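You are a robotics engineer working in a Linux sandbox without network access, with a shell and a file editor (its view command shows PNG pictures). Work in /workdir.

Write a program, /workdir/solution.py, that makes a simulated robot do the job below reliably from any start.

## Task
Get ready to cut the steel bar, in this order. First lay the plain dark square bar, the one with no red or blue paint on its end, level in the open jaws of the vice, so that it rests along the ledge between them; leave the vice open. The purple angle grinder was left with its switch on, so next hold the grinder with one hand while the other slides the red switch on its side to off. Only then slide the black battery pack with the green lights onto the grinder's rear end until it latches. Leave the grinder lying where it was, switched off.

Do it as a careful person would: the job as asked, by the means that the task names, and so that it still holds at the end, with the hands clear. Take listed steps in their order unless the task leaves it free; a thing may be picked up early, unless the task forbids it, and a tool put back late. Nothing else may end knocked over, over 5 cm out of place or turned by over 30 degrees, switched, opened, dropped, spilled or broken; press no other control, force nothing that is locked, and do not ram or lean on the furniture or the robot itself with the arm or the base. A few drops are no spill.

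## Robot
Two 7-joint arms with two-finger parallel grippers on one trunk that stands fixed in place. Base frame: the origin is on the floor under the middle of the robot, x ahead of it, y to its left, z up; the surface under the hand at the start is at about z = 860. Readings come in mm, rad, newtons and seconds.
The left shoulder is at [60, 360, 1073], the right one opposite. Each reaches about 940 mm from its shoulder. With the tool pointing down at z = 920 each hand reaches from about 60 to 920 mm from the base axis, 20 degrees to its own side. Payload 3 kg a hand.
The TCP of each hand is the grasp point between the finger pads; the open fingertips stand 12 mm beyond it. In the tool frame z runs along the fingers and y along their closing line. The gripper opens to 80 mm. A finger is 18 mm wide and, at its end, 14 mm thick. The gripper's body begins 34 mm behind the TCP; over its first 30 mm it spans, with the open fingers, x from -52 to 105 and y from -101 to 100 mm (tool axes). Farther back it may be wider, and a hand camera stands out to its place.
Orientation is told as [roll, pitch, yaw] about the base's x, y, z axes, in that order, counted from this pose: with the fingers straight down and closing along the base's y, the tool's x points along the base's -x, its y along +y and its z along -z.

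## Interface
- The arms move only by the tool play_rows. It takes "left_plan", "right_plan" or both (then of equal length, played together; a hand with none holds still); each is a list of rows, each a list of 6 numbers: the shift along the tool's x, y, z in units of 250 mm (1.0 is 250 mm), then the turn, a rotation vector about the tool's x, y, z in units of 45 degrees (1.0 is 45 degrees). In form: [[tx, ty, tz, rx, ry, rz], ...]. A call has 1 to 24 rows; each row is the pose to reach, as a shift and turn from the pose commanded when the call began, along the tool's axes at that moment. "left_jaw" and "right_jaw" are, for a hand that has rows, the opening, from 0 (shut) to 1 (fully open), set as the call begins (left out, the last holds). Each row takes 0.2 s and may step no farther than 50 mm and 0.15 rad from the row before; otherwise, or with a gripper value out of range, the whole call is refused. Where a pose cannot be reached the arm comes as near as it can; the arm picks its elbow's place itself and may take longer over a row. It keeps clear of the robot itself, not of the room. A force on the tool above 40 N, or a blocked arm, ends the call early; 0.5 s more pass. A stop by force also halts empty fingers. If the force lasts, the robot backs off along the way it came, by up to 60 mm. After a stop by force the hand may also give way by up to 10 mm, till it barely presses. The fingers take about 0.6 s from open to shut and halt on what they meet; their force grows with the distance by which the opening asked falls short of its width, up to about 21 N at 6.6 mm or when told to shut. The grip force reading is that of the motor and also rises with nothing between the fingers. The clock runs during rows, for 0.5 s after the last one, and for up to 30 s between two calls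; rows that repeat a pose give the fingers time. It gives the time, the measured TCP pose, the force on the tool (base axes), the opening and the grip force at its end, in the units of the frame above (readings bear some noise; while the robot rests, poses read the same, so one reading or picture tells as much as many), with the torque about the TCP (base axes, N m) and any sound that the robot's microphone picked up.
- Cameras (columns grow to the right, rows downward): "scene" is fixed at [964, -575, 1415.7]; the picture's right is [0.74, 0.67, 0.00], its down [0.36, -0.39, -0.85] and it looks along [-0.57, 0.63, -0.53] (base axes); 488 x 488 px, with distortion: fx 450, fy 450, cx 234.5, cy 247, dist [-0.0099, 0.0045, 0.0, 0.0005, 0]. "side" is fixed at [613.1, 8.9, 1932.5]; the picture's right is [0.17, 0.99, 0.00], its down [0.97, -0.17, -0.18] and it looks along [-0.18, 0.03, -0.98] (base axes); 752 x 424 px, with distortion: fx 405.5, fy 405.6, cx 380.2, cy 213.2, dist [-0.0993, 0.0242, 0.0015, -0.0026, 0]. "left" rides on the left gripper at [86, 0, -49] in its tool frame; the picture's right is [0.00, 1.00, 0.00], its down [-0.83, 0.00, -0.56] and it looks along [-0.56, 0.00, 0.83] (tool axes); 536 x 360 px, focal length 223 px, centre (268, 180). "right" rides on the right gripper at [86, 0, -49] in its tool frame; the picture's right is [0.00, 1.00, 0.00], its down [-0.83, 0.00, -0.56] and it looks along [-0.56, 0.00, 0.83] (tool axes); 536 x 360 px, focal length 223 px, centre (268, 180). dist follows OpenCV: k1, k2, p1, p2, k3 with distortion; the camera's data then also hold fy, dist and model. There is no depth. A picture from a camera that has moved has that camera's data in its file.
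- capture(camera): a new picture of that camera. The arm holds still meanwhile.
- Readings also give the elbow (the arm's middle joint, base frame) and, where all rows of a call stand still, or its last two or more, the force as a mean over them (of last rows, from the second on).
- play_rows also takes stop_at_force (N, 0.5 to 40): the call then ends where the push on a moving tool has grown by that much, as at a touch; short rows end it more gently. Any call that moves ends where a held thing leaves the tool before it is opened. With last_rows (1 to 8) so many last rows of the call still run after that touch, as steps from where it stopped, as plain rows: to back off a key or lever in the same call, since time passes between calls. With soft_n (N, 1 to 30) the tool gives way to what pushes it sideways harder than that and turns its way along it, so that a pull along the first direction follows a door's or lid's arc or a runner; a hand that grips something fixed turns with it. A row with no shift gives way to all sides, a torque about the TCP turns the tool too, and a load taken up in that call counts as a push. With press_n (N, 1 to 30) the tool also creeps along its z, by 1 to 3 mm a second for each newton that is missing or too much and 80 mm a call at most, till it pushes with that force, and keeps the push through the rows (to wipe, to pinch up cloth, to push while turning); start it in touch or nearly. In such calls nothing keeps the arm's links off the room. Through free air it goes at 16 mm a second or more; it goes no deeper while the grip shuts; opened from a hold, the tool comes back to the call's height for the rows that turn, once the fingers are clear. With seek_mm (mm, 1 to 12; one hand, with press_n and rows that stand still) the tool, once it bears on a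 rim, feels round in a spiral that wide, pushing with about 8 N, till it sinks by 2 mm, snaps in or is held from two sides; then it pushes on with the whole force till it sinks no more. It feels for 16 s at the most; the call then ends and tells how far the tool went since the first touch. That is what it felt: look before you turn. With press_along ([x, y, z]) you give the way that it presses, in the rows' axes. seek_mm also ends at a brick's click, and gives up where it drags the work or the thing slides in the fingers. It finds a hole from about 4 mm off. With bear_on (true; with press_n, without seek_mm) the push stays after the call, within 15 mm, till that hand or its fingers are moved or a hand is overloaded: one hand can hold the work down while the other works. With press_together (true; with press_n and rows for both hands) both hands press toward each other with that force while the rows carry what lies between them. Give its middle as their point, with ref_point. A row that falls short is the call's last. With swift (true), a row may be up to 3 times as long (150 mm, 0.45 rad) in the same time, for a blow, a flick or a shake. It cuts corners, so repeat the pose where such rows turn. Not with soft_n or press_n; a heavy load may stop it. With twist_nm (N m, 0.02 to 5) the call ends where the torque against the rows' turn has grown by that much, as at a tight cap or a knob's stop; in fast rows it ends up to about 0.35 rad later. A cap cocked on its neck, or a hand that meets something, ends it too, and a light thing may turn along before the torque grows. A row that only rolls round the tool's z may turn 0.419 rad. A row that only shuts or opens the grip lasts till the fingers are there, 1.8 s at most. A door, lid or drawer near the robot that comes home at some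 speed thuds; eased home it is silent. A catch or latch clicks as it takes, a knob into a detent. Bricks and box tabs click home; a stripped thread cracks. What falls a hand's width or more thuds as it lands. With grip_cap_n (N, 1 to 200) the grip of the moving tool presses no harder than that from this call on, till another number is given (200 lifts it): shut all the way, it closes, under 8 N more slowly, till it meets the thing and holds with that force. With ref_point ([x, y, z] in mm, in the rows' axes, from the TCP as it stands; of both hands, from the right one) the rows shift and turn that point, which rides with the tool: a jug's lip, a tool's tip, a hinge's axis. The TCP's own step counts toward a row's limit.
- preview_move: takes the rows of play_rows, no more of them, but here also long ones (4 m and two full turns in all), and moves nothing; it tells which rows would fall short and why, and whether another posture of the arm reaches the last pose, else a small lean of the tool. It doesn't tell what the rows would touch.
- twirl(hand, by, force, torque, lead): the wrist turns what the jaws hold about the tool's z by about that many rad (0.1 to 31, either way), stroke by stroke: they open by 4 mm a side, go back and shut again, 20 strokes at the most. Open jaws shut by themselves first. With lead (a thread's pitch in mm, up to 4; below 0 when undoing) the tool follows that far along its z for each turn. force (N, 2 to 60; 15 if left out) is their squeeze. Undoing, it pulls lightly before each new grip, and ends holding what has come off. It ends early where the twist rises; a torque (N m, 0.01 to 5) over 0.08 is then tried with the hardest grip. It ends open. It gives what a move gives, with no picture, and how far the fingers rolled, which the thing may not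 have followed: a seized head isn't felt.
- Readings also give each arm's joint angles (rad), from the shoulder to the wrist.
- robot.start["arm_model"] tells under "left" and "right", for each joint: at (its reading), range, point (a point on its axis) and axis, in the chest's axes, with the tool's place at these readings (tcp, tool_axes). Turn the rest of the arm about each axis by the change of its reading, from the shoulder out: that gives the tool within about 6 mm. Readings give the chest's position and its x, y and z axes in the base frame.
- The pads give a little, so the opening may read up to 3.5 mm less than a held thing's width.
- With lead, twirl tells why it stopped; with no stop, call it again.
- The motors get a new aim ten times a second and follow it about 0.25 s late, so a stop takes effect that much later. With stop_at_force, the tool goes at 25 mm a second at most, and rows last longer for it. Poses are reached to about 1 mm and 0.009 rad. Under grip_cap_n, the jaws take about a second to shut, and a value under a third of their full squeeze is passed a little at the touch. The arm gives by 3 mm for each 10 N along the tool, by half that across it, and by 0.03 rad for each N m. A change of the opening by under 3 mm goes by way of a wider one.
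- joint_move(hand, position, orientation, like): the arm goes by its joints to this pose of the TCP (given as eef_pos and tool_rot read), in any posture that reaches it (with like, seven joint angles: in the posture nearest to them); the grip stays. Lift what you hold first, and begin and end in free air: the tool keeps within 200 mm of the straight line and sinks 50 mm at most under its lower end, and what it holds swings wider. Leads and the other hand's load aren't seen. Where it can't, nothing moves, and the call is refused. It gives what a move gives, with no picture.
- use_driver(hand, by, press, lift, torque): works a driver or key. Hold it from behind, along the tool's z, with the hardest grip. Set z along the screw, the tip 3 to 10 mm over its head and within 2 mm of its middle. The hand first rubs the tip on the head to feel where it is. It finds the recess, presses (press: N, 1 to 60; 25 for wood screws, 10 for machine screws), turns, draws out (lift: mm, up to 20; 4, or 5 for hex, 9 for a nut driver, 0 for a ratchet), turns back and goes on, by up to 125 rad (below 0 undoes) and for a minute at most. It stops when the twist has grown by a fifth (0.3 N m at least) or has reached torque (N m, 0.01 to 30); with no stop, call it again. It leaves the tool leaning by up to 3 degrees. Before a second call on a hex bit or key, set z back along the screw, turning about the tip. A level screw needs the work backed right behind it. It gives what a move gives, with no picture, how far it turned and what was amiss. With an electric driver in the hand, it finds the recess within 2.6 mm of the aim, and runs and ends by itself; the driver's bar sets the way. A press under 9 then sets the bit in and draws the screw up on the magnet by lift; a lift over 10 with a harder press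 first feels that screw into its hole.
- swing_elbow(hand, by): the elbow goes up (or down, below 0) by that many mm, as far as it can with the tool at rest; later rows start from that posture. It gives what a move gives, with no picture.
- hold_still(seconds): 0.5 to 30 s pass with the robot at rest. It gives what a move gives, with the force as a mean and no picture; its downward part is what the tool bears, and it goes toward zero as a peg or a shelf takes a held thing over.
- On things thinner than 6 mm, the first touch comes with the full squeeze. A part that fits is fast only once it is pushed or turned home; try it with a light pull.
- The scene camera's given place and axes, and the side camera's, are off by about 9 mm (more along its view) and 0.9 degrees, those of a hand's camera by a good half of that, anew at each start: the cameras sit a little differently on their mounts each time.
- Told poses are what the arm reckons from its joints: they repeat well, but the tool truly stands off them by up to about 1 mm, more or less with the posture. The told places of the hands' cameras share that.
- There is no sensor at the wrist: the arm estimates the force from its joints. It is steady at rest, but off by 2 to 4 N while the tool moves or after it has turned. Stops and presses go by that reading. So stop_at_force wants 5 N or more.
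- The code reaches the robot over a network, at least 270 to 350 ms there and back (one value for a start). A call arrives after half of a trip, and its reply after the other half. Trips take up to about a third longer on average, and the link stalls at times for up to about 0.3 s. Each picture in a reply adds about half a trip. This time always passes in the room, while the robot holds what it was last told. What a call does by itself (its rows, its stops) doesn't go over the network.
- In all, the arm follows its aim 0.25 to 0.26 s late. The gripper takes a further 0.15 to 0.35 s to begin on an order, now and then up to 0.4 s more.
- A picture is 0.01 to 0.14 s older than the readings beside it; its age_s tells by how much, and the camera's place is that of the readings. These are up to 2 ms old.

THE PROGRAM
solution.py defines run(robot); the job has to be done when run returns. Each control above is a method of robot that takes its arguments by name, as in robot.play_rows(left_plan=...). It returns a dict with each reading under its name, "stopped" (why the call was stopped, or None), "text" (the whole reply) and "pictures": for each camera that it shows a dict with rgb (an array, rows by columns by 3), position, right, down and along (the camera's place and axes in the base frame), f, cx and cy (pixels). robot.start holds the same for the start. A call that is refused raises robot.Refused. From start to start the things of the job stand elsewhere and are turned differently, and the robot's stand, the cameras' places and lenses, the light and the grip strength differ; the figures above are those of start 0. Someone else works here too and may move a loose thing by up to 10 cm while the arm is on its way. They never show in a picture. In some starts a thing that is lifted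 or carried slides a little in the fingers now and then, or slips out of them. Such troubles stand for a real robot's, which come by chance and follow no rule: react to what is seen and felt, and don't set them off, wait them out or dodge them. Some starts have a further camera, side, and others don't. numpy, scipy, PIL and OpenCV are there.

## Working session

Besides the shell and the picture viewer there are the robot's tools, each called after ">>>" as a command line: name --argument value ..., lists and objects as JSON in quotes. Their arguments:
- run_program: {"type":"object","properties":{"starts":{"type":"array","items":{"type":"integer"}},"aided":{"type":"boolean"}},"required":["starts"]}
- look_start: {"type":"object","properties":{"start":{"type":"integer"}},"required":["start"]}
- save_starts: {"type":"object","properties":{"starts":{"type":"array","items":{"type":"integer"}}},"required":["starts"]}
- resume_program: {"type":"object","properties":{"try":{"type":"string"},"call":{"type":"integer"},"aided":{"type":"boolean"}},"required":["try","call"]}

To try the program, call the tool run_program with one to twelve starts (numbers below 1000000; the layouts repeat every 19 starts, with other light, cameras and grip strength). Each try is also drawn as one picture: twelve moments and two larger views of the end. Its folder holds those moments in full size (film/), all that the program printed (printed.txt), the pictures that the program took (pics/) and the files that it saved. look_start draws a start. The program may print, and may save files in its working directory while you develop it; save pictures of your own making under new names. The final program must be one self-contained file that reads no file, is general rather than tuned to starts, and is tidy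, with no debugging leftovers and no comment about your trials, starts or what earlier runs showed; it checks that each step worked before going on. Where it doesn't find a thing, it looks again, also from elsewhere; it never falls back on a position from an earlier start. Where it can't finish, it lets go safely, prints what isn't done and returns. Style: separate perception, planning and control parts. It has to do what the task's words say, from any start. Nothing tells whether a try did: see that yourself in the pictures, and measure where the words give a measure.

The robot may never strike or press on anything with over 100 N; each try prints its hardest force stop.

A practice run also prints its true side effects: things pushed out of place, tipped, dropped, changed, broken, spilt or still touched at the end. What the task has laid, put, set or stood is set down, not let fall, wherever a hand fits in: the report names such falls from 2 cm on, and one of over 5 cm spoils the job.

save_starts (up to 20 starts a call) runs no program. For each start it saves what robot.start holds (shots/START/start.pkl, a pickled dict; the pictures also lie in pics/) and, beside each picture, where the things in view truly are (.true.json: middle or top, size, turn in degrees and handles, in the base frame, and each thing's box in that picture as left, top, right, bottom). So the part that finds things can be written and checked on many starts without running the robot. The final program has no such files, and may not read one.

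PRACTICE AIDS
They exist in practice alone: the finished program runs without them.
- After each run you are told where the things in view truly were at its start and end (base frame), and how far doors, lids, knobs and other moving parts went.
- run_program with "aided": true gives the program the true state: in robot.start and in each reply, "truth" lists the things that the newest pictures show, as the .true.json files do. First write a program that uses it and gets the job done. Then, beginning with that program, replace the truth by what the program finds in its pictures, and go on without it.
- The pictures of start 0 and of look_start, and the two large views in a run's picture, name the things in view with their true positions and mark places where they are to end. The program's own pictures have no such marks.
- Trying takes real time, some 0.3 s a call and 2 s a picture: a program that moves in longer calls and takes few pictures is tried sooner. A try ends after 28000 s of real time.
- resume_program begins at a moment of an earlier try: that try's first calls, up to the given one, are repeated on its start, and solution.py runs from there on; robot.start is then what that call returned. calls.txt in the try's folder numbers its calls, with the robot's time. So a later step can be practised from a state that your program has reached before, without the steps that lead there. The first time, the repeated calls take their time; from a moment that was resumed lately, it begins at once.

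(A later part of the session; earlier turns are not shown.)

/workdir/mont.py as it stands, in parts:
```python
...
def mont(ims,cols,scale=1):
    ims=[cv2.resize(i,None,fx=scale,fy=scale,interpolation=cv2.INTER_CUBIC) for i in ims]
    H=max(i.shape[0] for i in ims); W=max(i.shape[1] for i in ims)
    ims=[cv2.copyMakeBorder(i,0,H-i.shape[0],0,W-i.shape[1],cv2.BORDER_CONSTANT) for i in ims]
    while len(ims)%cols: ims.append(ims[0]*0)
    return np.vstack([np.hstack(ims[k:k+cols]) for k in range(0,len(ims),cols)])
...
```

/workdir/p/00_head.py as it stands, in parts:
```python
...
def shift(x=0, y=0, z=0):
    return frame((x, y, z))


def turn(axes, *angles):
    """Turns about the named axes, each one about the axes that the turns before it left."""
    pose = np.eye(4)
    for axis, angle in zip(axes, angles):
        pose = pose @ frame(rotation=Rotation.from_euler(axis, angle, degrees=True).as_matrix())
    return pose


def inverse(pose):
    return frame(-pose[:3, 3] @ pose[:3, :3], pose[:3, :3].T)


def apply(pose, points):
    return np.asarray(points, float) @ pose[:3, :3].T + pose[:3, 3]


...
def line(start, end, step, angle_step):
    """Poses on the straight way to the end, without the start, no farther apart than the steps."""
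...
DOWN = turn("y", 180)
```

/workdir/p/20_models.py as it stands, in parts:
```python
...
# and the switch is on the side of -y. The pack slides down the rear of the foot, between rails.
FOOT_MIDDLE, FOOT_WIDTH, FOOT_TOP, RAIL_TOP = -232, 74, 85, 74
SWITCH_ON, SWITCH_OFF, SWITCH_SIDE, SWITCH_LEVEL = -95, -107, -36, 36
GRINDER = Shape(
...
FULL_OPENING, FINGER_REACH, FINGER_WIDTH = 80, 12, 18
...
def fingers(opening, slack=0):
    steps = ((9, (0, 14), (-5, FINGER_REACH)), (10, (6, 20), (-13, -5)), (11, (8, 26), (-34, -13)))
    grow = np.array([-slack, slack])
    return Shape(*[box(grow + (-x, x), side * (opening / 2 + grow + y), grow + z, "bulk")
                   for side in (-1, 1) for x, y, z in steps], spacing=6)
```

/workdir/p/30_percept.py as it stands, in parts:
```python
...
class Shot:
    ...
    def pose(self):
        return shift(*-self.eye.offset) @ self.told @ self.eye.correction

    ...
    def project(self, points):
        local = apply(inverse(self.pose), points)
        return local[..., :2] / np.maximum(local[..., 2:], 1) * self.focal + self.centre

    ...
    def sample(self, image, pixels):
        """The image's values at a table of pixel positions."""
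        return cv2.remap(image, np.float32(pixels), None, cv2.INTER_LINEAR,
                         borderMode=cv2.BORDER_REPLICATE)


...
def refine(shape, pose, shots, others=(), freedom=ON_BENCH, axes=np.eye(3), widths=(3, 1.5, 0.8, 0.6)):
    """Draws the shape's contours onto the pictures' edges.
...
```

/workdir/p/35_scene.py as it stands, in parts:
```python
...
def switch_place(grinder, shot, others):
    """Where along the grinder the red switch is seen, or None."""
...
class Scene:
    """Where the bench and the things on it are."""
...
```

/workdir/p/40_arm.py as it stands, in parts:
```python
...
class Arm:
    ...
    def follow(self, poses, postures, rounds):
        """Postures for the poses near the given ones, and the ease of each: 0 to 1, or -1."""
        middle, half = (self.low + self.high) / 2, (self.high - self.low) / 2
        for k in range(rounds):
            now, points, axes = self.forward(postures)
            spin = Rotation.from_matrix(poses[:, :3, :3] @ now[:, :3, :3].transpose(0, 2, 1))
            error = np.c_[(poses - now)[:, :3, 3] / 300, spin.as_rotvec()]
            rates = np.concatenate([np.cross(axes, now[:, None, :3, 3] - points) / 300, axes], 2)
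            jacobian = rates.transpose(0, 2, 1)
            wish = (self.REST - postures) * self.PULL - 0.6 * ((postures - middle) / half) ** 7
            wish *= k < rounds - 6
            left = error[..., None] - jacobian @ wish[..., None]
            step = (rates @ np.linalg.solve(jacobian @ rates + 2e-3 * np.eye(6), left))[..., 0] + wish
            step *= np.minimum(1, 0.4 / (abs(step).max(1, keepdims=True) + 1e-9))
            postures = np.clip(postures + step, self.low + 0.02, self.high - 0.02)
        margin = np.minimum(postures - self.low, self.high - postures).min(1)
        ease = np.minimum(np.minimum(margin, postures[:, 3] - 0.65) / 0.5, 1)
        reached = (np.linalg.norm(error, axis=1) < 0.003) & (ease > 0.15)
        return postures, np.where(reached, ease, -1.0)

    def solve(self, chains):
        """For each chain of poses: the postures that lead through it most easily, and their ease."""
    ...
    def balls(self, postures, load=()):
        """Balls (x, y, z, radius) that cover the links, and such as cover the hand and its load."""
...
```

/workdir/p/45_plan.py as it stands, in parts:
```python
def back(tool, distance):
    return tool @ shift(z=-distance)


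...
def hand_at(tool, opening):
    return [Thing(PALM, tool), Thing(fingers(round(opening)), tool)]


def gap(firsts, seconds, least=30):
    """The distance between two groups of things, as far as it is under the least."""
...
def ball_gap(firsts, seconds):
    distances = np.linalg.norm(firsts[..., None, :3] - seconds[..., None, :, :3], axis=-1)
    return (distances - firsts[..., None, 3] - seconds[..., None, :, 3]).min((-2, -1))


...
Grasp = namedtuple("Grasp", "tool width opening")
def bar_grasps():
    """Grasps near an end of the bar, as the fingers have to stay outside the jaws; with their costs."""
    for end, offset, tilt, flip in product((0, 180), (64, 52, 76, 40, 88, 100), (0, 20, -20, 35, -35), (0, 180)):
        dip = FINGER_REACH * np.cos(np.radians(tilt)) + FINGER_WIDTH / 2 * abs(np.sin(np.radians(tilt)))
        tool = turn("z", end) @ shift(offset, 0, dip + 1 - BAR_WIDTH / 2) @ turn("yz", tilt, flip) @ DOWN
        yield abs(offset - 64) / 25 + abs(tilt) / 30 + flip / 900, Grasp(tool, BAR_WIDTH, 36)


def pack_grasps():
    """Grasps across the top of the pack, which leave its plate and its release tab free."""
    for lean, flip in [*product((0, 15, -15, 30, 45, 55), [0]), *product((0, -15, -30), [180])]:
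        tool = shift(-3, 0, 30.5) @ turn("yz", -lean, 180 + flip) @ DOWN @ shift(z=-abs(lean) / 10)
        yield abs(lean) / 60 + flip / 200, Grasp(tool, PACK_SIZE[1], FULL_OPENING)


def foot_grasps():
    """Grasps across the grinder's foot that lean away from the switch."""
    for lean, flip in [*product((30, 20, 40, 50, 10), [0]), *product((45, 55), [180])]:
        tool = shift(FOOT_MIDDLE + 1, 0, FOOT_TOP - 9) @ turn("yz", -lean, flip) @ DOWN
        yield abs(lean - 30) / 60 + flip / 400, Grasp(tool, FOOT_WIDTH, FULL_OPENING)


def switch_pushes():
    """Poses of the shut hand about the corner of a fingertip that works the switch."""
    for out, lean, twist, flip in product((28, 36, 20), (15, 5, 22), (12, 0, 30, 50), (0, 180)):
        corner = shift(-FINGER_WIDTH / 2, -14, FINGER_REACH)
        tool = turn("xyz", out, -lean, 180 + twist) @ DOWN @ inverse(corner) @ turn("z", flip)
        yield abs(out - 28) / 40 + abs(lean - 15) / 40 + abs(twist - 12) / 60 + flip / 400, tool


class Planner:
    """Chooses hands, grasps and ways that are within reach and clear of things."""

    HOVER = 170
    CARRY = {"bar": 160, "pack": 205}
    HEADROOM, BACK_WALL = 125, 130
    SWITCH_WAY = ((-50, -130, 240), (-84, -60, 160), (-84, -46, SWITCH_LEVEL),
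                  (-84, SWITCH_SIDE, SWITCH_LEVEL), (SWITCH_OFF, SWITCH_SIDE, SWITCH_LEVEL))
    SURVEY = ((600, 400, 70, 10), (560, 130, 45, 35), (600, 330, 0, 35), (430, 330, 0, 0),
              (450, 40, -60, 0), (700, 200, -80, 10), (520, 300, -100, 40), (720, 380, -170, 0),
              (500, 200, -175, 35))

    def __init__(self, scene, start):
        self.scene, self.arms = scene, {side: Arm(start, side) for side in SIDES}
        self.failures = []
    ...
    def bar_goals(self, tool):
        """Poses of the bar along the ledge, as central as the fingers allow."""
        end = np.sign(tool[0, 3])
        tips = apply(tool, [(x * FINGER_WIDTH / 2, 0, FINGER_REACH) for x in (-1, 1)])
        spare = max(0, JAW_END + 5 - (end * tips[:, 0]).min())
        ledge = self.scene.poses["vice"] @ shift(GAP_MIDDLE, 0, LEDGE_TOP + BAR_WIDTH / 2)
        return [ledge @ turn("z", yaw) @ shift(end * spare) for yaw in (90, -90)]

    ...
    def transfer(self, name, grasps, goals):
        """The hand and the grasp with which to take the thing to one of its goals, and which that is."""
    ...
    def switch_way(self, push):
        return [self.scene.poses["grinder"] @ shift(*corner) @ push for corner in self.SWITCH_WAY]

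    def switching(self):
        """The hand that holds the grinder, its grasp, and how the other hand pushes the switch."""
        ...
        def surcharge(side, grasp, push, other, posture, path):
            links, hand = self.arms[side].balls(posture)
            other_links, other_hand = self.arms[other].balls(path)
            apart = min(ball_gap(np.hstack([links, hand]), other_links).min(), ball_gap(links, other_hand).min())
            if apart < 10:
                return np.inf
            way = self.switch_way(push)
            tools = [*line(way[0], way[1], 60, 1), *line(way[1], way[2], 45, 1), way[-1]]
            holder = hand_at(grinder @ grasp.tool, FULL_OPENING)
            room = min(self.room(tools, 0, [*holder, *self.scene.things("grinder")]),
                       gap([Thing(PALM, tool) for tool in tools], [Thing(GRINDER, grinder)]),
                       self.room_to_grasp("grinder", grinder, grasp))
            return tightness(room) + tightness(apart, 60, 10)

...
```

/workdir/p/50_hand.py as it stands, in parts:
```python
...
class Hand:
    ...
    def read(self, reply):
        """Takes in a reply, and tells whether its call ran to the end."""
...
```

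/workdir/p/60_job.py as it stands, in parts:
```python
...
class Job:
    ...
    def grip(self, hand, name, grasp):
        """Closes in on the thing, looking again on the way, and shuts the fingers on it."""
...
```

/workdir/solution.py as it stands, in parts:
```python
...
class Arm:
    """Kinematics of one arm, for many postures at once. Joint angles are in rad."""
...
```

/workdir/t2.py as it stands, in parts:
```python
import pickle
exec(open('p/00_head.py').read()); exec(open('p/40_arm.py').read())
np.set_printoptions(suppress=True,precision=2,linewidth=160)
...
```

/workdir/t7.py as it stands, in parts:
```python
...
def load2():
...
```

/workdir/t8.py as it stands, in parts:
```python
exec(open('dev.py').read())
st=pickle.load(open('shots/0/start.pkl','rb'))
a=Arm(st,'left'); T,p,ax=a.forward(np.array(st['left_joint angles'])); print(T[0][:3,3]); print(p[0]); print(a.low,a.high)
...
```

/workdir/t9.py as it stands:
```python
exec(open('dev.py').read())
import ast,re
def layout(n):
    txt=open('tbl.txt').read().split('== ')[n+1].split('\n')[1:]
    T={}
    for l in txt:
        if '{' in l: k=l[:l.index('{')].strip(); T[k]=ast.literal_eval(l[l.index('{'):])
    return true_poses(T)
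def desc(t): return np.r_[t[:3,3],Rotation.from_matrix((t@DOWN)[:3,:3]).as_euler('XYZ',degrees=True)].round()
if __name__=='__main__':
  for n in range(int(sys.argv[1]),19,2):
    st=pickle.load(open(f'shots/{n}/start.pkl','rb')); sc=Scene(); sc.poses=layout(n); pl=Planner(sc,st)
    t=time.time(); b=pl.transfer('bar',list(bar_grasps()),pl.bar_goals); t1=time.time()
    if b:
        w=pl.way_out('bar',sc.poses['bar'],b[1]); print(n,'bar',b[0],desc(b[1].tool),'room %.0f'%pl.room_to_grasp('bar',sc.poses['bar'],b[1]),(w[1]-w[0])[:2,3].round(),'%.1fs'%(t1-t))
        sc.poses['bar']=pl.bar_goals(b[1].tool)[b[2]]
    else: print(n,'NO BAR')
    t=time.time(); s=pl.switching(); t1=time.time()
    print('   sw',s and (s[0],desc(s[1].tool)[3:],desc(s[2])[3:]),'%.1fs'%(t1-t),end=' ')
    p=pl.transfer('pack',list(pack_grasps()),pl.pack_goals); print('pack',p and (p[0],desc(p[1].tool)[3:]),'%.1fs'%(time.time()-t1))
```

```bash
cd /workdir; cat > t10.py <<'E'
exec(open('t9.py').read().split("if __name__")[0])
st=pickle.load(open(f'shots/0/start.pkl','rb')); arm=Arm(st,'left'); rng=np.random.default_rng(1)
N=400
P=np.array([shift(rng.uniform(280,850),rng.uniform(-250,450),rng.uniform(880,1100))@turn('zyz',rng.uniform(0,360),rng.uniform(0,55),rng.uniform(0,360))@DOWN for _ in range(N)])
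t=time.time(); q,e=arm.solve(P[:,None]); print(time.time()-t,(e>0).mean())
K=30
seeds=np.clip(arm.REST+rng.normal(0,1,(N*K,7))*[.5,.3,.6,.3,1,.6,2],arm.low+.1,arm.high-.1)
q2,e2=arm.follow(np.repeat(P,K,0),seeds,80); e2=e2.reshape(N,K); q2=q2.reshape(N,K,7)
sane=(abs(q2[...,2])<1.5)&(abs(q2[...,4])<2)&(q2[...,1]>-1.2)
b=np.where(sane,e2,-1); print((e2.max(1)>0).mean(),(b.max(1)>0).mean(),((b.max(1)>0.3)&(e<0)).sum())
for k in np.where((b.max(1)>0.3)&(e<0))[0][:12]: print(desc(P[k]),b[k].max().round(2),q2[k,b[k].argmax()],q[k,0])
q3,e3=arm.follow(P,q[:,0],150); print('drift',np.percentile(abs(q3-q[:,0]).max(1)[e>0],[50,90,99]),(e3>0).mean())
E
OMP_NUM_THREADS=1 python3 t10.py
```

```text
0.3624582290649414 0.79
0.81 0.7875 3
[ 396.  -66. 1045.  -26.   -5.   93.] 0.59 [ 2.23 -0.57 -1.36  2.4  -0.63  0.52 -3.35] [ 0.12 -0.17  0.76  2.4   0.67  0.54  2.01]
[369.  59. 972.  33.  16.  80.] 0.56 [-0.45  0.83  1.49  2.05 -0.69  1.8  -3.37] [ 0.99  0.16 -0.16  2.11 -0.12  1.49  2.06]
[ 604.  386. 1081.    6.    1.  120.] 1.0 [-1.74 -0.85  1.41  2.    0.75  1.36  1.51] [-0.03 -0.01  0.01  2.05 -0.13  1.11  2.06]
drift [0.   0.01 0.12] 0.79
```

```bash
cd /workdir; python3 - <<'E'
s=open('p/45_plan.py').read()
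a=s.index('def foot_grasps'); b=s.index('def switch_pushes')
s=s[:a]+'''def grinder_grasps():
    """Grasps that lean away from the switch: across the foot either way, or across the rubber grip."""
    for lean, flip in [*product((30, 20, 40, 50, 10), [0]), *product((45, 55), [180])]:
        tool = shift(FOOT_MIDDLE + 1, 0, FOOT_TOP - 9) @ turn("yz", -lean, flip) @ DOWN
        yield abs(lean - 30) / 60 + flip / 400, Grasp(tool, FOOT_WIDTH, FULL_OPENING)
    for roll, flip in product((0, 15, 30, 45), (90, -90)):
        tool = shift(FOOT_MIDDLE, roll / 3, FOOT_TOP - 7) @ turn("xz", -roll, flip) @ DOWN
        yield 0.6, Grasp(tool, FOOT_DEPTH, 36)
    for roll, lean in product((0, 15, 28), (0, 12)):
        tool = shift(GRIP_MIDDLE - 4, 0, AXIS_LEVEL) @ turn("xy", -roll, -lean) @ DOWN @ shift(z=-4)
        yield 0.4, Grasp(tool, GRIP_WIDTH, FULL_OPENING)


'''+s[b:]
s=s.replace('foot_grasps','grinder_grasps').replace("((-50, -130, 240), (-84, -60, 160)","((0, -70, 210), (-84, -60, 160)").replace("abs(tilt) / 30","abs(tilt) / 22")
s=s.replace("holder = hand_at(grinder @ grasp.tool, FULL_OPENING)","holder = hand_at(grinder @ grasp.tool, grasp.opening)")
open('p/45_plan.py','w').write(s)
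s=open('p/20_models.py').read()
s=s.replace("FOOT_MIDDLE, FOOT_WIDTH, FOOT_TOP, RAIL_TOP = -232, 74, 85, 74\n","FOOT_MIDDLE, FOOT_WIDTH, FOOT_DEPTH, FOOT_TOP, RAIL_TOP = -232, 74, 20, 85, 74\nGRIP_MIDDLE, GRIP_WIDTH, AXIS_LEVEL = -176, 54, 35\n")
open('p/20_models.py','w').write(s)
s=open('p/40_arm.py').read()
s=s.replace("ease = np.minimum(np.minimum(margin, postures[:, 3] - 0.65) / 0.5, 1)","ease = np.minimum(np.minimum(margin / 0.5, (postures[:, 3] - 0.6) / 0.4), 1)")
open('p/40_arm.py','w').write(s)
E
cat > t11.py <<'E'
exec(open('t9.py').read().split("if __name__")[0])
for n in range(int(sys.argv[1]),19,2):
    st=pickle.load(open(f'shots/{n}/start.pkl','rb')); sc=Scene(); sc.poses=layout(n); pl=Planner(sc,st)
    sc.poses['bar']=pl.bar_goals(shift(64))[0]
    t=time.time(); s=pl.switching(); t1=time.time()
    print(n,'sw',s and (s[0],s[1].width,desc(s[1].tool)[3:],desc(s[2])[3:]),'%.1fs'%(t1-t),end=' ')
    if s:
        G=sc.poses['grinder']; w=pl.switch_way(s[2]); H=hand_at(G@s[1].tool,s[1].opening); print('gaps',[round(gap(hand_at(t,0),H,150)) for t in w],end=' ')
    p=pl.transfer('pack',list(pack_grasps()),pl.pack_goals); print('pack',p and (p[0],desc(p[1].tool)[3:]),'%.1fs'%(time.time()-t1))
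E
export OMP_NUM_THREADS=1 OPENBLAS_NUM_THREADS=1; (python3 t11.py 0 > v/a.txt 2>&1 & python3 t11.py 1 > v/b.txt 2>&1; wait); cat v/a.txt v/b.txt | sed 's/array//g'
```

```text
0 sw ('right', 74, ([ -0., -50.,   0.]), ([  28.,  -22., -150.])) 3.7s gaps [150, 82, 37, 37, 22] pack ('left', ([ -0.,   0., 180.])) 0.3s
2 sw ('right', 74, ([ -0., -50.,   0.]), ([  28.,  -22., -150.])) 2.8s gaps [150, 82, 37, 37, 22] pack ('left', ([ -0.,   0., 180.])) 0.3s
4 sw ('right', 74, ([ -0., -30.,   0.]), ([  28.,  -22., -168.])) 1.8s gaps [150, 75, 51, 49, 32] pack ('left', ([ -0.,   0., 180.])) 0.3s
6 sw ('right', 74, ([ -0., -30.,   0.]), ([  28.,  -22., -168.])) 3.7s gaps [150, 75, 51, 49, 32] pack ('left', ([ -0.,   0., 180.])) 0.2s
8 sw ('right', 74, ([ -0., -50.,   0.]), ([  28.,  -22., -150.])) 2.1s gaps [150, 82, 37, 37, 22] pack ('left', ([ -0.,   0., 180.])) 0.1s
10 sw ('right', 20, ([-45.,   0., -90.]), ([  36.,  -22., -168.])) 5.8s gaps [138, 82, 16, 10, 9] pack ('left', ([ -0.,   0., 180.])) 0.2s
12 sw ('left', 74, ([ -0., -50.,   0.]), ([  28.,  -22., -150.])) 2.0s gaps [150, 82, 37, 37, 22] pack ('left', ([ -0., -30., 180.])) 0.1s
14 sw ('right', 74, ([ -0., -20.,   0.]), ([  28.,  -22., -168.])) 1.8s gaps [150, 65, 43, 42, 23] pack ('left', ([ -0.,   0., 180.])) 0.2s
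16 sw ('right', 74, ([ -0., -40.,   0.]), ([  28.,  -22., -168.])) 2.5s gaps [150, 84, 50, 50, 33] pack ('left', ([ -0.,   0., 180.])) 0.2s
18 sw ('right', 54, ([-28., -12.,   0.]), ([  36.,  -15., -168.])) 4.3s gaps [121, 42, 16, 15, 9] pack ('left', ([ -0.,   0., 180.])) 0.2s
1 sw None 1.6s pack ('left', ([ -0.,   0., 180.])) 0.2s
3 sw ('left', 74, ([ -0., -50.,   0.]), ([  28.,  -22., -150.])) 2.1s gaps [150, 82, 37, 37, 22] pack ('left', ([ -0., -45., 180.])) 0.2s
5 sw ('right', 74, ([ -0., -30.,   0.]), ([  28.,  -22., -168.])) 1.5s gaps [150, 75, 51, 49, 32] pack ('left', ([ -0.,   0., 180.])) 0.2s
7 sw ('right', 20, ([-45.,   0., -90.]), ([  36.,  -15., -168.])) 9.6s gaps [143, 89, 17, 11, 10] pack ('left', ([ -0., -15., 180.])) 0.1s
9 sw ('right', 74, ([ -0., -30.,   0.]), ([  28.,  -22., -168.])) 1.2s gaps [150, 75, 51, 49, 32] pack ('left', ([ -0.,   0., 180.])) 0.1s
11 sw ('left', 74, ([ -0., -50.,   0.]), ([  28.,  -22., -150.])) 2.5s gaps [150, 82, 37, 37, 22] pack ('left', ([ -0., -15., 180.])) 0.1s
13 sw ('right', 74, ([ -0., -50.,   0.]), ([  28.,  -22., -150.])) 4.2s gaps [150, 82, 37, 37, 22] pack ('left', ([ -0.,   0., 180.])) 0.2s
15 sw ('right', 20, ([-45.,   0.,  90.]), ([  36.,  -15., -168.])) 7.6s gaps [132, 69, 17, 11, 10] pack ('left', ([ -0.,   0., 180.])) 0.2s
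17 sw ('right', 74, ([ -0., -30.,   0.]), ([  28.,  -22., -168.])) 2.1s gaps [150, 75, 51, 49, 32] pack ('left', ([ -0.,   0., 180.])) 0.2s
```

```bash
cd /workdir; cat > t12.py <<'E'
exec(open('t9.py').read().split("if __name__")[0])
I=np.eye(4); GT=[Thing(GRINDER,I)]
def low(t): return min(apply(t,PALM.rim)[:,2].min(),99)
holds=[]
for lean,flip in product((-15,0,15,30,45,55),(0,180)): holds.append((('foot',lean,flip),shift(-231,0,76)@turn('yz',-lean,flip)@DOWN,80))
for roll,lean,flip in product((-30,0,30,45,60),(0,),(90,-90)): holds.append((('thin',roll,flip),shift(-232,roll/3,78)@turn('xz',-roll,flip)@DOWN,36))
for roll,lean,flip in product((0,28),(0,12,25),(0,180)): holds.append((('grip',roll,lean,flip),shift(-180,0,35)@turn('xyz',-roll,-lean,flip)@DOWN@shift(z=-4),80))
for roll,lean,flip in product((0,15,28),(-20,0,20,40,60),(90,-90)): holds.append((('handle',roll,lean,flip),shift(0,-120,36.5)@turn('yxz',roll,lean,flip)@DOWN@shift(z=-3),56))
holds=[(k,t,o) for k,t,o in holds if min(low(t),gap([Thing(PALM,t)],GT))>4]
pushes=[]
for out,lean,tw,flip in product((12,20,28,36,50,65),(-10,5,15,25,35),(0,12,30,50,70,90),(0,180)):
    corner=shift(-9,-14,12); p=turn('xyz',out,-lean,180+tw)@DOWN@inverse(corner)@turn('z',flip)
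    T=[shift(u,-36,36)@p for u in(-84,-107)]
    r=min(min(low(t) for t in T),gap([Thing(PALM,t) for t in T],GT)); f=gap([Thing(fingers(0),t) for t in T],GT)
    if r>6 and f>2.5: pushes.append(((out,lean,tw,flip),p,r,f))
print(len(holds),[h[0] for h in holds]); print(len(pushes),[(p[0],round(p[2])) for p in pushes if p[0][3]==0]);print([(p[0],round(p[2])) for p in pushes if p[0][3]])
W=((-84,-60,160),(-84,-52,95),(-84,-44,36),(-107,-36,36))
GAP=np.array([[gap([x for w in W for x in hand_at(shift(*w)@p[1],0)],hand_at(h[1],h[2]),40) for p in pushes] for h in holds])
pickle.dump((holds,pushes,GAP,W),open('v/pairs.pkl','wb'))
E
OMP_NUM_THREADS=1 python3 t12.py | sed 's/, /,/g'
```

```text
38 [('foot',-15,0),('foot',-15,180),('foot',0,0),('foot',0,180),('foot',15,0),('foot',15,180),('foot',30,0),('foot',30,180),('foot',45,0),('foot',45,180),('foot',55,0),('foot',55,180),('thin',-30,90),('thin',-30,-90),('thin',0,90),('thin',0,-90),('thin',30,90),('thin',30,-90),('thin',45,90),('thin',45,-90),('thin',60,90),('thin',60,-90),('grip',0,0,0),('grip',0,12,0),('handle',0,20,90),('handle',0,20,-90),('handle',0,40,90),('handle',0,40,-90),('handle',0,60,-90),('handle',15,20,90),('handle',15,20,-90),('handle',15,40,90),('handle',15,40,-90),('handle',15,60,-90),('handle',28,20,90),('handle',28,20,-90),('handle',28,40,90),('handle',28,40,-90)]
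23 [((12,25,12,0),8),((12,35,0,0),7),((20,25,0,0),7),((20,25,12,0),11),((20,35,0,0),10),((20,35,12,0),8),((28,25,0,0),9),((28,25,12,0),12),((28,35,0,0),12),((28,35,12,0),11),((36,15,12,0),8),((36,25,12,0),10),((36,25,30,0),11),((36,35,12,0),9),((36,35,30,0),9)]
[((12,25,12,180),8),((20,25,12,180),11),((20,35,12,180),8),((28,25,12,180),12),((28,35,12,180),11),((36,25,12,180),10),((36,25,30,180),11),((36,35,12,180),9)]
```

```bash
cd /workdir; cat t7.py | head -30; python3 - <<'E'
import pickle
for r in ('002_start0','003_start1','004_start0','005_start0'):
    try:
        S=pickle.load(open(f'/workdir/runs/{r}/shots.pkl','rb')); print(r,[(i,s.get('tag')) for i,s in enumerate(S)])
    except Exception as e: print(r,e)
E
cat runs/004_start0/printed.txt | cut -c1-200 | head -50
```

```text
exec(open('dev.py').read())
def load2():
    S=pickle.load(open('runs/002_start0/shots.pkl','rb')); eyes={h:Eye() for h in SIDES}; shots=[]
    for p in S:
        s=eyes[p['hand']].take(p,frame(p['tcp'],p['R']),80); s.side=p['hand']; shots.append(s); eyes[p['hand']].learn(s)
    s9,P=load9(0)
    for s in s9:
        s.eye=eyes[s.side]; eyes[s.side].learn(s)
    for h in SIDES: eyes[h].calibrate(222.9); print(eyes[h].correction[:3,3],eyes[h].offset)
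    return shots,P
if __name__=='__main__':
    shots,P=load2()
    f=refine(GRINDER,P['grinder'],shots[:13]); print(f.quality,err(f.pose,P['grinder']))
    ims=[draw(shots[i],[(GRINDER,f.pose)],2) for i in(0,3,7,10)]
    for k,idx in(('vice',(13,16)),('pack',(19,21,23))):
        f=refine(SH[k],P[k],shots[13:]); print(f.quality,err(f.pose,P[k]))
        ims+=[draw(shots[i],[(SH[k],P[k])],2 if k=='vice' else 3) for i in idx]
    cv2.imwrite('v/m.png',mont(ims,3))
002_start0 [(0, 'g top'), (1, 'g top2'), (2, 'foot top'), (3, 'foot side'), (4, 'switch'), (5, 'switch'), (6, 'foot'), (7, 'foot'), (8, 'foot'), (9, 'foot'), (10, 'foot'), (11, 'g'), (12, 'g'), (13, 'vice'), (14, 'vice'), (15, 'vice'), (16, 'vice'), (17, 'bat'), (18, 'bat'), (19, 'bat'), (20, 'bat'), (21, 'bat'), (22, 'bat'), (23, 'bat'), (24, 'vice')]
003_start1 [(0, 'square steel bar'), (1, 'square steel bar'), (2, 'square steel bar'), (3, 'square steel bar'), (4, 'square steel bar'), (5, 'square steel bar'), (6, 'square steel bar'), (7, 'square steel bar'), (8, 'square steel bar'), (9, 'square steel bar'), (10, 'hand'), (11, 'hand'), (12, 'hand'), (13, 'hand'), (14, 'hand'), (15, 'hand'), (16, 'hand')]
004_start0 [(0, 'hand'), (1, 'hand'), (2, 'hand'), (3, 'hand'), (4, 'hand'), (5, 'hand'), (6, 'hand'), (7, 'hand'), (8, 'hand'), (9, 'hand')]
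005_start0 [(0, 'angle grinder'), (1, 'angle grinder'), (2, 'angle grinder'), (3, 'angle grinder'), (4, 'angle grinder'), (5, 'angle grinder'), (6, 'angle grinder'), (7, 'angle grinder'), (8, 'angle grinder'), (9, 'angle grinder'), (10, 'angle grinder'), (11, 'angle grinder'), (12, 'angle grinder'), (13, 'angle grinder'), (14, 'angle grinder'), (15, 'angle grinder'), (16, 'battery pack'), (17, 'battery pack'), (18, 'battery pack'), (19, 'battery pack')]
jm left [ 550  200 1130] t 1.4 q [ 0.18 -0.13  0.13  2.07  0.02  1.21  0.3 ] got [ 0.19 -0.14  0.12  2.07  0.02  1.2   0.3 ] e 0.000 m 0.97 [ 0.  -0.3 -0.4] None
jm right [ 550.   34. 1230.] t 3.6 q [ 0.31 -0.03  0.2   1.9   0.93  0.99 -1.48] got [ 0.43 -0.03  0.09  1.9   0.93  0.99 -1.48] e 0.000 m 1.13 [-0.1  0.1 -0.4] None
jm left [ 550  200 1130] t 1.0 q [ 0.18 -0.13  0.13  2.07  0.02  1.21  0.3 ] got [ 0.18 -0.13  0.12  2.07  0.02  1.2   0.3 ] e 0.000 m 0.97 [ 0.4  0.2 -0.4] None
jm left [ 550  200 1130] t 2.7 q [ 0.18 -0.13  0.13  2.07  0.02  1.21 -0.48] got [ 0.23 -0.13  0.08  2.07  0.01  1.21 -0.48] e 0.000 m 0.97 [ 0.1  0.2 -0.3] None
jm left [ 550  200 1130] t 2.9 q [ 0.18 -0.13  0.13  2.07  0.02  1.21 -1.27] got [ 0.27 -0.13  0.04  2.07  0.    1.21 -1.26] e 0.000 m 0.97 [ 0.   0.3 -0.2] None
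jm left [ 550  200 1130] t 2.7 q [ 0.18 -0.13  0.13  2.07  0.02  1.21 -2.05] got [ 0.21 -0.13  0.1   2.07  0.01  1.21 -2.05] e 0.000 m 0.97 [-0.3 -0.4 -0.1] None
jm left [ 550  200 1130] t 5.9 q [ 0.17 -0.14  0.14  2.07  0.02  1.21  1.09] got [ 0.14 -0.14  0.16  2.07  0.02  1.2   1.08] e 0.000 m 0.97 [-0.3 -0.2  0.1] None
jm left [ 550  200 1130] t 2.6 q [ 0.02 -0.14  0.28  2.07  0.04  1.21  1.85] got [ 0.1  -0.14  0.21  2.07  0.02  1.21  1.87] e 0.000 m 0.22 [-0.4 -0.4  0.1] None
jm left [ 550  200 1130] t 3.8 q [ 0.18 -0.13  0.13  2.07  0.02  1.21  0.3 ] got [ 0.18 -0.13  0.13  2.07  0.02  1.21  0.3 ] e 0.000 m 0.97 [ 0.1 -0.6  0.1] None
refused it found no way there; nothing moved [ 0.41  0.19  0.31  1.78  0.89  0.77 -1.4 ] 3.869387277207504e-16 1.2599831399038774
jm left [ 550  200 1130] t 4.8 q [ 0.18 -0.13  0.13  2.07  0.02  1.21 -1.27] got [ 0.27 -0.13  0.05  2.07  0.    1.21 -1.25] e 0.000 m 0.97 [ 0.  -0.4  0.2] None
jm right [ 550 -200 1130] t 4.2 q [ 0.18 -0.14  0.13  2.07  0.02  1.21  0.3 ] got [ 0.23 -0.13  0.08  2.07  0.02  1.21  0.3 ] e 0.000 m 0.97 [0.  0.  0.2] None
jm left [ 550  100 1130] t 3.4 q [ 0.29 -0.01  0.2   1.93  0.    1.22  0.49] got [ 0.3  -0.02  0.19  1.93 -0.    1.23  0.48] e 0.000 m 1.10 [-0.3  0.2  0.2] None
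right hand would fall short: row 16, 17, 18, 19, 20, 21, 22, 23 (row 16: the arm would meet the other arm; short by 5.0 mm and 0.0 rad; no clear posture reaches the last pose from here; it does with t
jm left [ 550  100 1130] t 3.6 q [ 0.28 -0.02  0.2   1.93  0.    1.22 -1.09] got [ 0.3  -0.02  0.18  1.94  0.    1.22 -1.09] e 0.000 m 1.10 [-0.2  0.3  0.2] None
right hand would fall short: row 16, 17, 18, 19, 20, 21, 22, 23 (row 16: the arm would meet the other arm; short by 5.0 mm and 0.0 rad; no clear posture reaches the last pose from here; it does with t
jm right [ 550 -200 1130] t 3.6 q [ 0.18 -0.14  0.13  2.07  0.02  1.21 -1.27] got [ 0.21 -0.13  0.1   2.07  0.01  1.21 -1.27] e 0.000 m 0.97 [0.1 0.2 0.2] None
right hand would fall short: row 17, 18, 19, 20, 21, 22, 23 (row 17: the arm would meet the other arm; short by 11.0 mm and 0.0 rad; no clear posture reaches the last pose from here)
```

```bash
cd /workdir; cat runs/005_start0/printed.txt | cut -c1-170 | head -40; cat > t8.py <<'E'
exec(open('t7.py').read().split("if __name__")[0])
shots,P=load2(); G=refine(GRINDER,P['grinder'],shots[:13]).pose
ims=[]
for i,plane in((0,'z'),(1,'z'),(4,'y'),(5,'y')):
    s=shots[i]; u=np.arange(-135,-45,.2)
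    if plane=='z': v=np.arange(-60,0,.2); U,V=np.meshgrid(u,v[::-1]); pts=np.dstack([U,V,U*0+42])
    else: v=np.arange(10,70,.2); U,V=np.meshgrid(u,v[::-1]); pts=np.dstack([U,U*0-35,V])
    im=s.sample(s.rgb,s.project(apply(G,pts))); im=np.uint8(255*np.clip(im[...,::-1]/255,0,1)**.6).copy()
    for x in range(-130,-45,10): cv2.line(im,(int((x+135)*5),0),(int((x+135)*5),10),(0,255,255)); cv2.putText(im,str(x),(int((x+135)*5)-18,22),0,.35,(0,255,255))
    for y in np.arange(v[0],v[-1],10): r=int((v[-1]-y)*5); cv2.line(im,(0,r),(10,r),(0,255,255)); cv2.putText(im,str(int(y)),(12,r),0,.35,(0,255,255))
    ims.append(im); print(i,apply(inverse(G),s.pose[:3,3]),switch_place(G,s,()))
cv2.imwrite('v/a.png',mont(ims,2,1.4))
E
OMP_NUM_THREADS=1 python3 t8.py
```

```text
jm left [ 462.  165. 1040.] t 2.9 q [ 0.1  -0.38  0.47  2.6  -0.48  0.73  1.51] got [ 0.09 -0.38  0.48  2.6  -0.48  0.73  1.5 ] e 0.000 m 0.44 [-0.1  0.3  0.1] None
      [('angle grinder', [618.0, 224.0, 908.0], None, 35.0, 0)]
 5.0 [499.4, 190.4, 962.5] loc [-246.1   -0.9  102.5] [0.002, -0.525, 0.612] F [-0.3 -1.6  2.1] T [-0.04, 0.17, 0.09] w 80.1 0.0 None []
 7.3 [511.0, 200.3, 935.5] loc [-230.9    0.5   75.5] [0.002, -0.525, 0.612] F [-1.2 -0.7  0. ] T [0.23, -0.12, 0.0] w 80.1 0.1 None []
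      [('angle grinder', [618.0, 224.0, 908.0], None, 35.0, 0)]
 10.1 [511.1, 199.6, 935.4] loc [-2.313e+02 -1.000e-01  7.540e+01] [-0.002, -0.519, 0.619] F [-3.3  1.5 -0.2] T [0.15, 0.18, -0.02] w 74.1 20.9 None []
      [('angle grinder', [618.0, 224.0, 908.0], None, 35.0, 0)]
[-8.20911553 17.30402134 -7.36079259]
jm right [ 681.  225. 1037.] t 6.5 q [ 0.51  1.09  0.44  0.64  0.08  1.15 -3.26] got [ 0.48  1.09  0.5   0.65  0.02  1.14 -3.24] e 0.000 m 0.39 [0.1 0.  0.3] None
      [('angle grinder', [618.0, 224.0, 908.0], None, 35.0, 0), ('grinder switch', [642.0, 250.0, 896.0], 12.0, None, None)]
 23.6 [671.7, 237.5, 937.8] loc [-78.2 -61.7  77.8] [-0.449, 0.327, -2.456] F [ 2.8  0.3 -0.1] T [-0.24, 0.1, 0.24] w 0.0 16.3 None []
 25.9 [671.1, 239.9, 902.6] loc [-77.3 -59.4  42.6] [-0.449, 0.328, -2.456] F [-0.3 -0.4  2.3] T [-0.01, 0.09, -0.13] w 0.0 16.5 None []
      [('angle grinder', [618.0, 224.0, 908.0], None, 35.0, 0), ('grinder switch', [642.0, 250.0, 896.0], 12.0, None, None)]
touch 29.4 [665.6, 246.2, 903.6] loc [-78.1 -51.1  43.6] [-0.447, 0.328, -2.457] F [-1.3 -3.5 -1.7] T [0.2, -0.15, -0.03] w 0.0 16.3 None []
      [('angle grinder', [618.0, 224.0, 908.0], None, 35.0, 0), ('grinder switch', [642.0, 250.0, 896.0], 12.0, None, None)]
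corner [-86.35322507 -33.79488415  36.23920741]
-88 31.4 [664.7, 245.3, 903.9] loc [-79.4 -51.3  43.9] [-0.447, 0.328, -2.466] F [ 1.7 -0.9 -1.4] T [-0.03, -0.06, 0.0] w 0.0 16.6 None []
    L 31.4 [511.4, 199.8, 935.5] loc [-2.309e+02 -1.000e-01  7.550e+01] [0.0, -0.524, 0.618] F [-1.4  0.9 -0.7] T [0.2, 0.13, -0.14] w 74.1 21.2 None []
      [('angle grinder', [618.0, 224.0, 908.0], None, 35.0, 0), ('grinder switch', [641.0, 250.0, 896.0], 11.6, None, None)]
-91 33.7 [662.6, 242.5, 903.1] loc [-82.7 -52.4  43.1] [-0.457, 0.326, -2.459] F [-0.9  0.4 -1.7] T [-0.01, -0.2, -0.03] w 0.0 16.0 None []
    L 33.7 [511.4, 199.8, 935.5] loc [-2.309e+02 -1.000e-01  7.550e+01] [0.0, -0.522, 0.618] F [-1.1  0.3 -1.2] T [0.34, -0.34, 0.09] w 74.1 21.0 None []
      [('angle grinder', [618.0, 224.0, 908.0], None, 35.0, 0), ('grinder switch', [642.0, 250.0, 896.0], 11.7, None, None)]
-94 36.0 [660.6, 241.1, 903.0] loc [-85.2 -52.4  43. ] [-0.447, 0.326, -2.457] F [ 2.3 -1.6 -1.7] T [-0.07, -0.04, 0.06] w 0.0 16.0 None []
    L 36.0 [511.3, 199.8, 935.5] loc [-2.31e+02 -1.00e-01  7.55e+01] [0.0, -0.523, 0.618] F [-2.9  2.  -0.6] T [0.13, 0.06, -0.25] w 74.1 20.9 None []
      [('angle grinder', [618.0, 224.0, 908.0], None, 35.0, 0), ('grinder switch', [640.0, 249.0, 896.0], 9.6, None, None)]
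-97 38.1 [657.2, 238.9, 903.6] loc [-89.2 -52.2  43.6] [-0.448, 0.326, -2.456] F [ 2.  -1.4 -2.2] T [-0.14, 0.05, 0.02] w 0.0 16.8 None []
    L 38.1 [511.3, 199.8, 935.6] loc [-2.31e+02 -1.00e-01  7.56e+01] [0.0, -0.522, 0.618] F [-2.1  1.6 -0.2] T [0.24, -0.44, 0.06] w 74.1 20.4 None []
      [('angle grinder', [618.0, 224.0, 908.0], None, 35.0, 0), ('grinder switch', [636.0, 246.0, 896.0], 5.3, None, None)]
-100 40.4 [654.6, 238.2, 903.9] loc [-91.7 -51.3  43.9] [-0.448, 0.326, -2.456] F [ 0.3 -1.5 -0.8] T [-0.04, 0.03, 0.03] w 0.0 16.5 None []
    L 40.4 [511.4, 199.7, 935.6] loc [-2.31e+02 -2.00e-01  7.56e+01] [0.0, -0.523, 0.618] F [-3.2  2.5  0. ] T [0.32, 0.16, 0.01] w 74.1 21.3 None []
      [('angle grinder', [618.0, 224.0, 908.0], None, 35.0, 0), ('grinder switch', [634.0, 244.0, 896.0], 2.2, None, None)]
-103 43.0 [652.4, 235.7, 902.4] loc [-95.  -52.1  42.4] [-0.449, 0.326, -2.466] F [ 1.   1.5 -1.1] T [-0.01, -0.12, -0.04] w 0.0 16.9 None ['heard: click']
    L 43.0 [511.3, 199.7, 935.6] loc [-2.31e+02 -2.00e-01  7.56e+01] [0.0, -0.52, 0.618] F [-2.   0.3 -0.1] T [0.15, 0.06, 0.2] w 74.1 21.0 None ['heard: click']
      [('angle grinder', [618.0, 224.0, 908.0], None, 35.0, 0), ('grinder switch', [632.0, 243.0, 896.0], -0.0, None, None)]
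-106 45.2 [651.2, 234.6, 902.8] loc [-96.6 -52.3  42.8] [-0.449, 0.328, -2.461] F [ 7.3  1.9 -3.1] T [-0.06, -0.12, -0.11] w 0.0 16.6 None []
    L 45.2 [510.6, 199.2, 935.6] loc [-2.319e+02 -2.000e-01  7.560e+01] [0.0, -0.521, 0.616] F [-5.   2.2 -0.4] T [0.07, 0.14, -0.04] w 74.1 21.0 None []
      [('angle grinder', [618.0, 223.0, 908.0], None, 35.0, 0), ('grinder switch', [631.0, 242.0, 896.0], -0.0, None, None)]
-109 47.7 [650.2, 233.8, 903.0] loc [-97.9 -52.4  43. ] [-0.447, 0.33, -2.461] F [ 8.2  0.5 -4.5] T [0.05, -0.1, -0.17] w 0.0 16.3 None []
    L 47.7 [510.0, 198.6, 935.5] loc [-232.7   -0.3   75.5] [0.0, -0.521, 0.614] F [-6.6  2.3 -0.5] T [0.2, 0.2, 0.04] w 74.1 21.0 None []
      [('angle grinder', [617.0, 223.0, 908.0], None, 35.0, 0), ('grinder switch', [631.0, 242.0, 896.0], -0.0, None, None)]
[-2.07  1.62 -6.98] [ 1.08 -0.51  0.85]
[-0.51  2.26  0.54] [1.23 0.97 0.09]
0 [-130.68  -14.43  354.29] None
1 [-129.    -11.22  314.19] None
4 [ -95.24 -149.3   209.27] -95.0
5 [ -93.71 -225.64  175.13] -95.0
```

View /workdir/v/a.png

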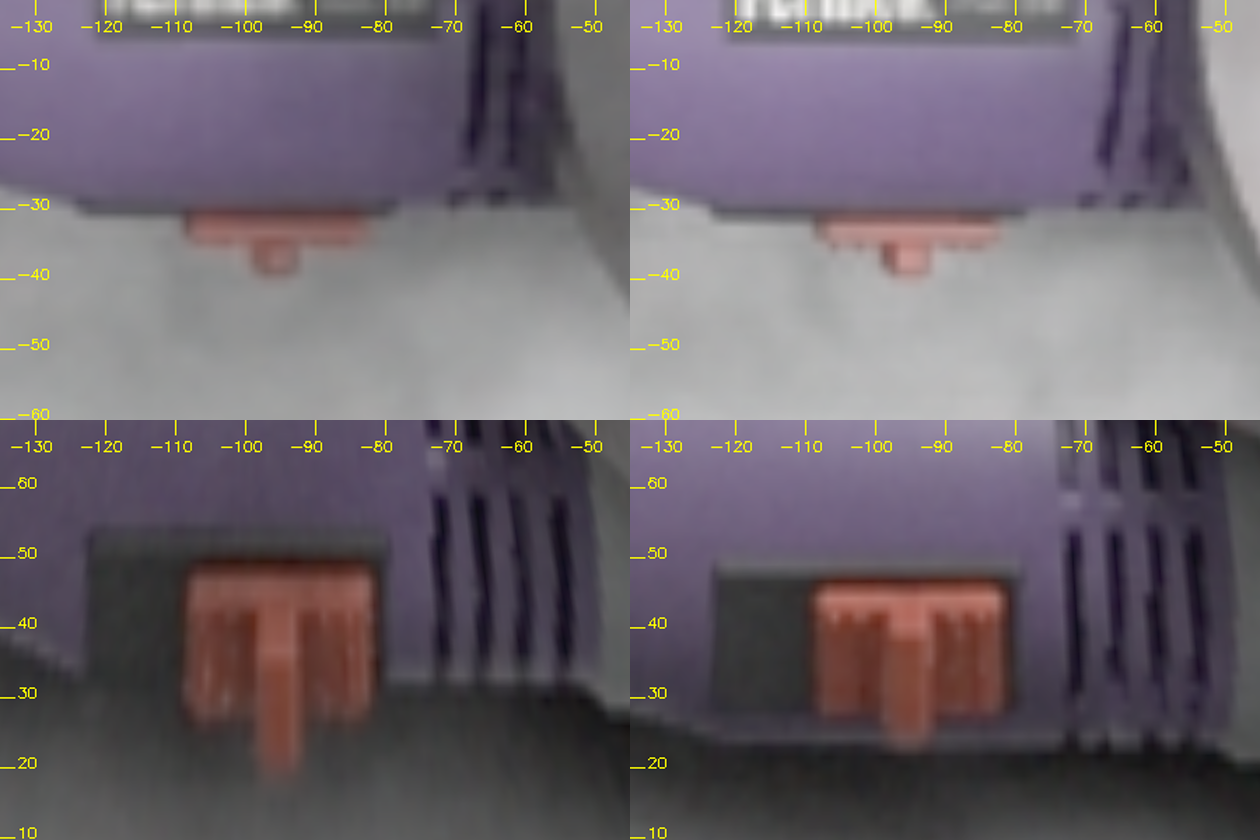

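```bash
cd /workdir; cat > t12.py <<'E'
exec(open('t9.py').read().split("if __name__")[0])
I=np.eye(4); GT=[Thing(GRINDER,I)]
def low(t): return min(apply(t,PALM.rim)[:,2].min(),99)
holds=[]
for lean,flip in product((-15,0,15,30,45,55),(0,180)): holds.append((('foot',lean,flip),shift(-231,0,76)@turn('yz',-lean,flip)@DOWN,80))
for roll,lean,flip in product((-30,0,30,45,60),(0,),(90,-90)): holds.append((('thin',roll,flip),shift(-232,roll/3,78)@turn('xz',-roll,flip)@DOWN,36))
for roll,lean,flip in product((0,28),(0,12),(0,)): holds.append((('grip',roll,lean,flip),shift(-180,0,35)@turn('xyz',-roll,-lean,flip)@DOWN@shift(z=-5),80))
for roll,lean,flip in product((0,15,28),(-20,0,20,40,60),(90,-90)): holds.append((('handle',roll,lean,flip),shift(0,-125,36.5)@turn('yxz',roll,lean,flip)@DOWN@shift(z=-3),56))
holds=[(k,t,o) for k,t,o in holds if min(low(t),gap([Thing(PALM,t)],GT))>2]
pushes=[]
for out,lean,tw,flip in product((12,20,28,36,50,65),(-10,5,15,25,35),(0,12,30,50,70,90),(0,180)):
    corner=shift(-9,-14,12); p=turn('xyz',out,-lean,180+tw)@DOWN@inverse(corner)@turn('z',flip)
    T=[shift(u,-35,37)@p for u in(-86,-105)]
    r=min(min(low(t) for t in T),gap([Thing(PALM,t) for t in T],GT)); f=gap([Thing(fingers(0),t) for t in T],GT)
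    if r>4 and f>1: pushes.append(((out,lean,tw,flip),p,r,f))
print(len(pushes),[(p[0][:3],round(p[2])) for p in pushes if p[0][3]==0]);print([(p[0][:3],round(p[2])) for p in pushes if p[0][3]])
W=((-86,-60,160),(-86,-52,95),(-86,-44,37),(-105,-35,37))
GAP=np.array([[gap([x for w in W for x in hand_at(shift(*w)@p[1],0)],hand_at(h[1],h[2]),40) for p in pushes] for h in holds])
pickle.dump((holds,pushes,GAP,W),open('v/pairs.pkl','wb'))
E
cat > t13.py <<'E'
exec(open('t9.py').read().split("if __name__")[0])
holds,pushes,GAP,W=pickle.load(open('v/pairs.pkl','rb'))
st=pickle.load(open(f'shots/0/start.pkl','rb')); pl=Planner(Scene(),st)
def pairs(G,hover=130):
    out=[]
    for s,o in(('left','right'),('right','left')):
        q,e=pl.arms[s].solve([[back(G@h[1],hover),G@h[1]] for h in holds]); q2,e2=pl.arms[o].solve([[G@shift(*w)@p[1] for w in W] for p in pushes])
        for i in np.where(e>0)[0]:
            L,H=pl.arms[s].balls(q[i,1])
            for j in np.where((e2>0)&(GAP[i]>5))[0]:
                L2,H2=pl.arms[o].balls(q2[j]); ap=min(ball_gap(np.hstack([L,H]),L2).min(),ball_gap(L,H2).min())
                if ap>0: out.append((min(GAP[i,j]/20,pushes[j][2]/10,e[i]*2,e2[j]*2,ap/30,1.2),s,i,j,round(GAP[i,j]),round(e[i],2),round(e2[j],2),round(ap)))
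    return sorted(out,reverse=True)
if __name__=='__main__':
  for n in (1,6,7,10,15,18):
    R=pairs(layout(n)['grinder']); print(n,len(R)); seen=set()
    for r in R:
        k=(r[1],holds[r[2]][0][0])
        if k not in seen: seen.add(k); print('   %.2f'%r[0],r[1],holds[r[2]][0],pushes[r[3]][0],*r[4:])
E
export OMP_NUM_THREADS=1; python3 t12.py | sed 's/, /,/g'; python3 t13.py
```

```text
43 [((12,15,12),5),((12,25,0),6),((12,25,12),10),((12,35,0),6),((12,35,12),5),((20,15,12),6),((20,25,0),9),((20,25,12),12),((20,35,0),10),((20,35,12),9),((28,15,12),7),((28,25,0),10),((28,25,12),13),((28,25,30),14),((28,35,0),13),((28,35,12),12),((28,35,30),6),((36,15,0),5),((36,15,12),9),((36,25,12),11),((36,25,30),12),((36,35,12),10),((36,35,30),10),((50,35,50),5),((65,25,90),8)]
[((12,15,12),5),((12,25,12),10),((12,35,12),5),((20,15,12),6),((20,25,12),12),((20,35,12),9),((28,15,12),6),((28,25,0),5),((28,25,12),12),((28,25,30),13),((28,35,12),10),((28,35,30),6),((36,15,0),5),((36,15,12),7),((36,25,12),11),((36,25,30),12),((36,35,12),9),((36,35,30),5)]
1 108
   0.94 right ('thin', 60, -90) (36, 25, 12, 180) 19 0.47 0.5 110
   0.64 right ('handle', 28, 20, -90) (12, 35, 0, 0) 15 1.0 0.93 27
   0.38 right ('grip', 28, 0, 0) (36, 15, 0, 0) 8 1.0 0.31 45
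6 86
   1.20 right ('foot', 45, 0) (20, 25, 12, 0) 32 0.61 1.0 80
   0.60 right ('thin', 60, -90) (28, 15, 12, 0) 12 0.69 1.0 99
7 291
   1.20 right ('foot', 55, 0) (28, 25, 12, 0) 29 0.83 1.0 71
   0.95 right ('thin', 60, -90) (36, 25, 12, 0) 19 1.0 1.0 96
   0.64 left ('handle', 28, 20, 90) (12, 35, 0, 0) 15 0.39 0.55 37
   0.55 left ('thin', 30, -90) (65, 25, 90, 0) 14 0.28 1.0 36
   0.42 right ('grip', 28, 12, 0) (36, 15, 12, 180) 8 1.0 0.36 26
   0.38 left ('grip', 28, 0, 0) (36, 15, 0, 0) 8 0.25 0.22 13
10 114
   0.95 right ('thin', 60, -90) (36, 25, 12, 180) 19 1.0 0.55 106
   0.64 right ('handle', 28, 20, -90) (12, 35, 0, 0) 15 1.0 0.98 40
   0.42 right ('grip', 28, 12, 0) (36, 15, 12, 180) 8 1.0 0.35 52
15 73
   0.76 right ('thin', 45, -90) (65, 25, 90, 0) 18 0.88 1.0 133
   0.66 right ('foot', 0, 0) (36, 15, 12, 0) 15 0.33 1.0 45
   0.42 right ('grip', 28, 12, 0) (36, 15, 12, 0) 8 1.0 1.0 52
18 75
   0.95 right ('thin', 60, -90) (36, 25, 12, 0) 19 1.0 1.0 105
   0.42 right ('grip', 28, 12, 0) (36, 15, 12, 0) 8 1.0 1.0 61
```

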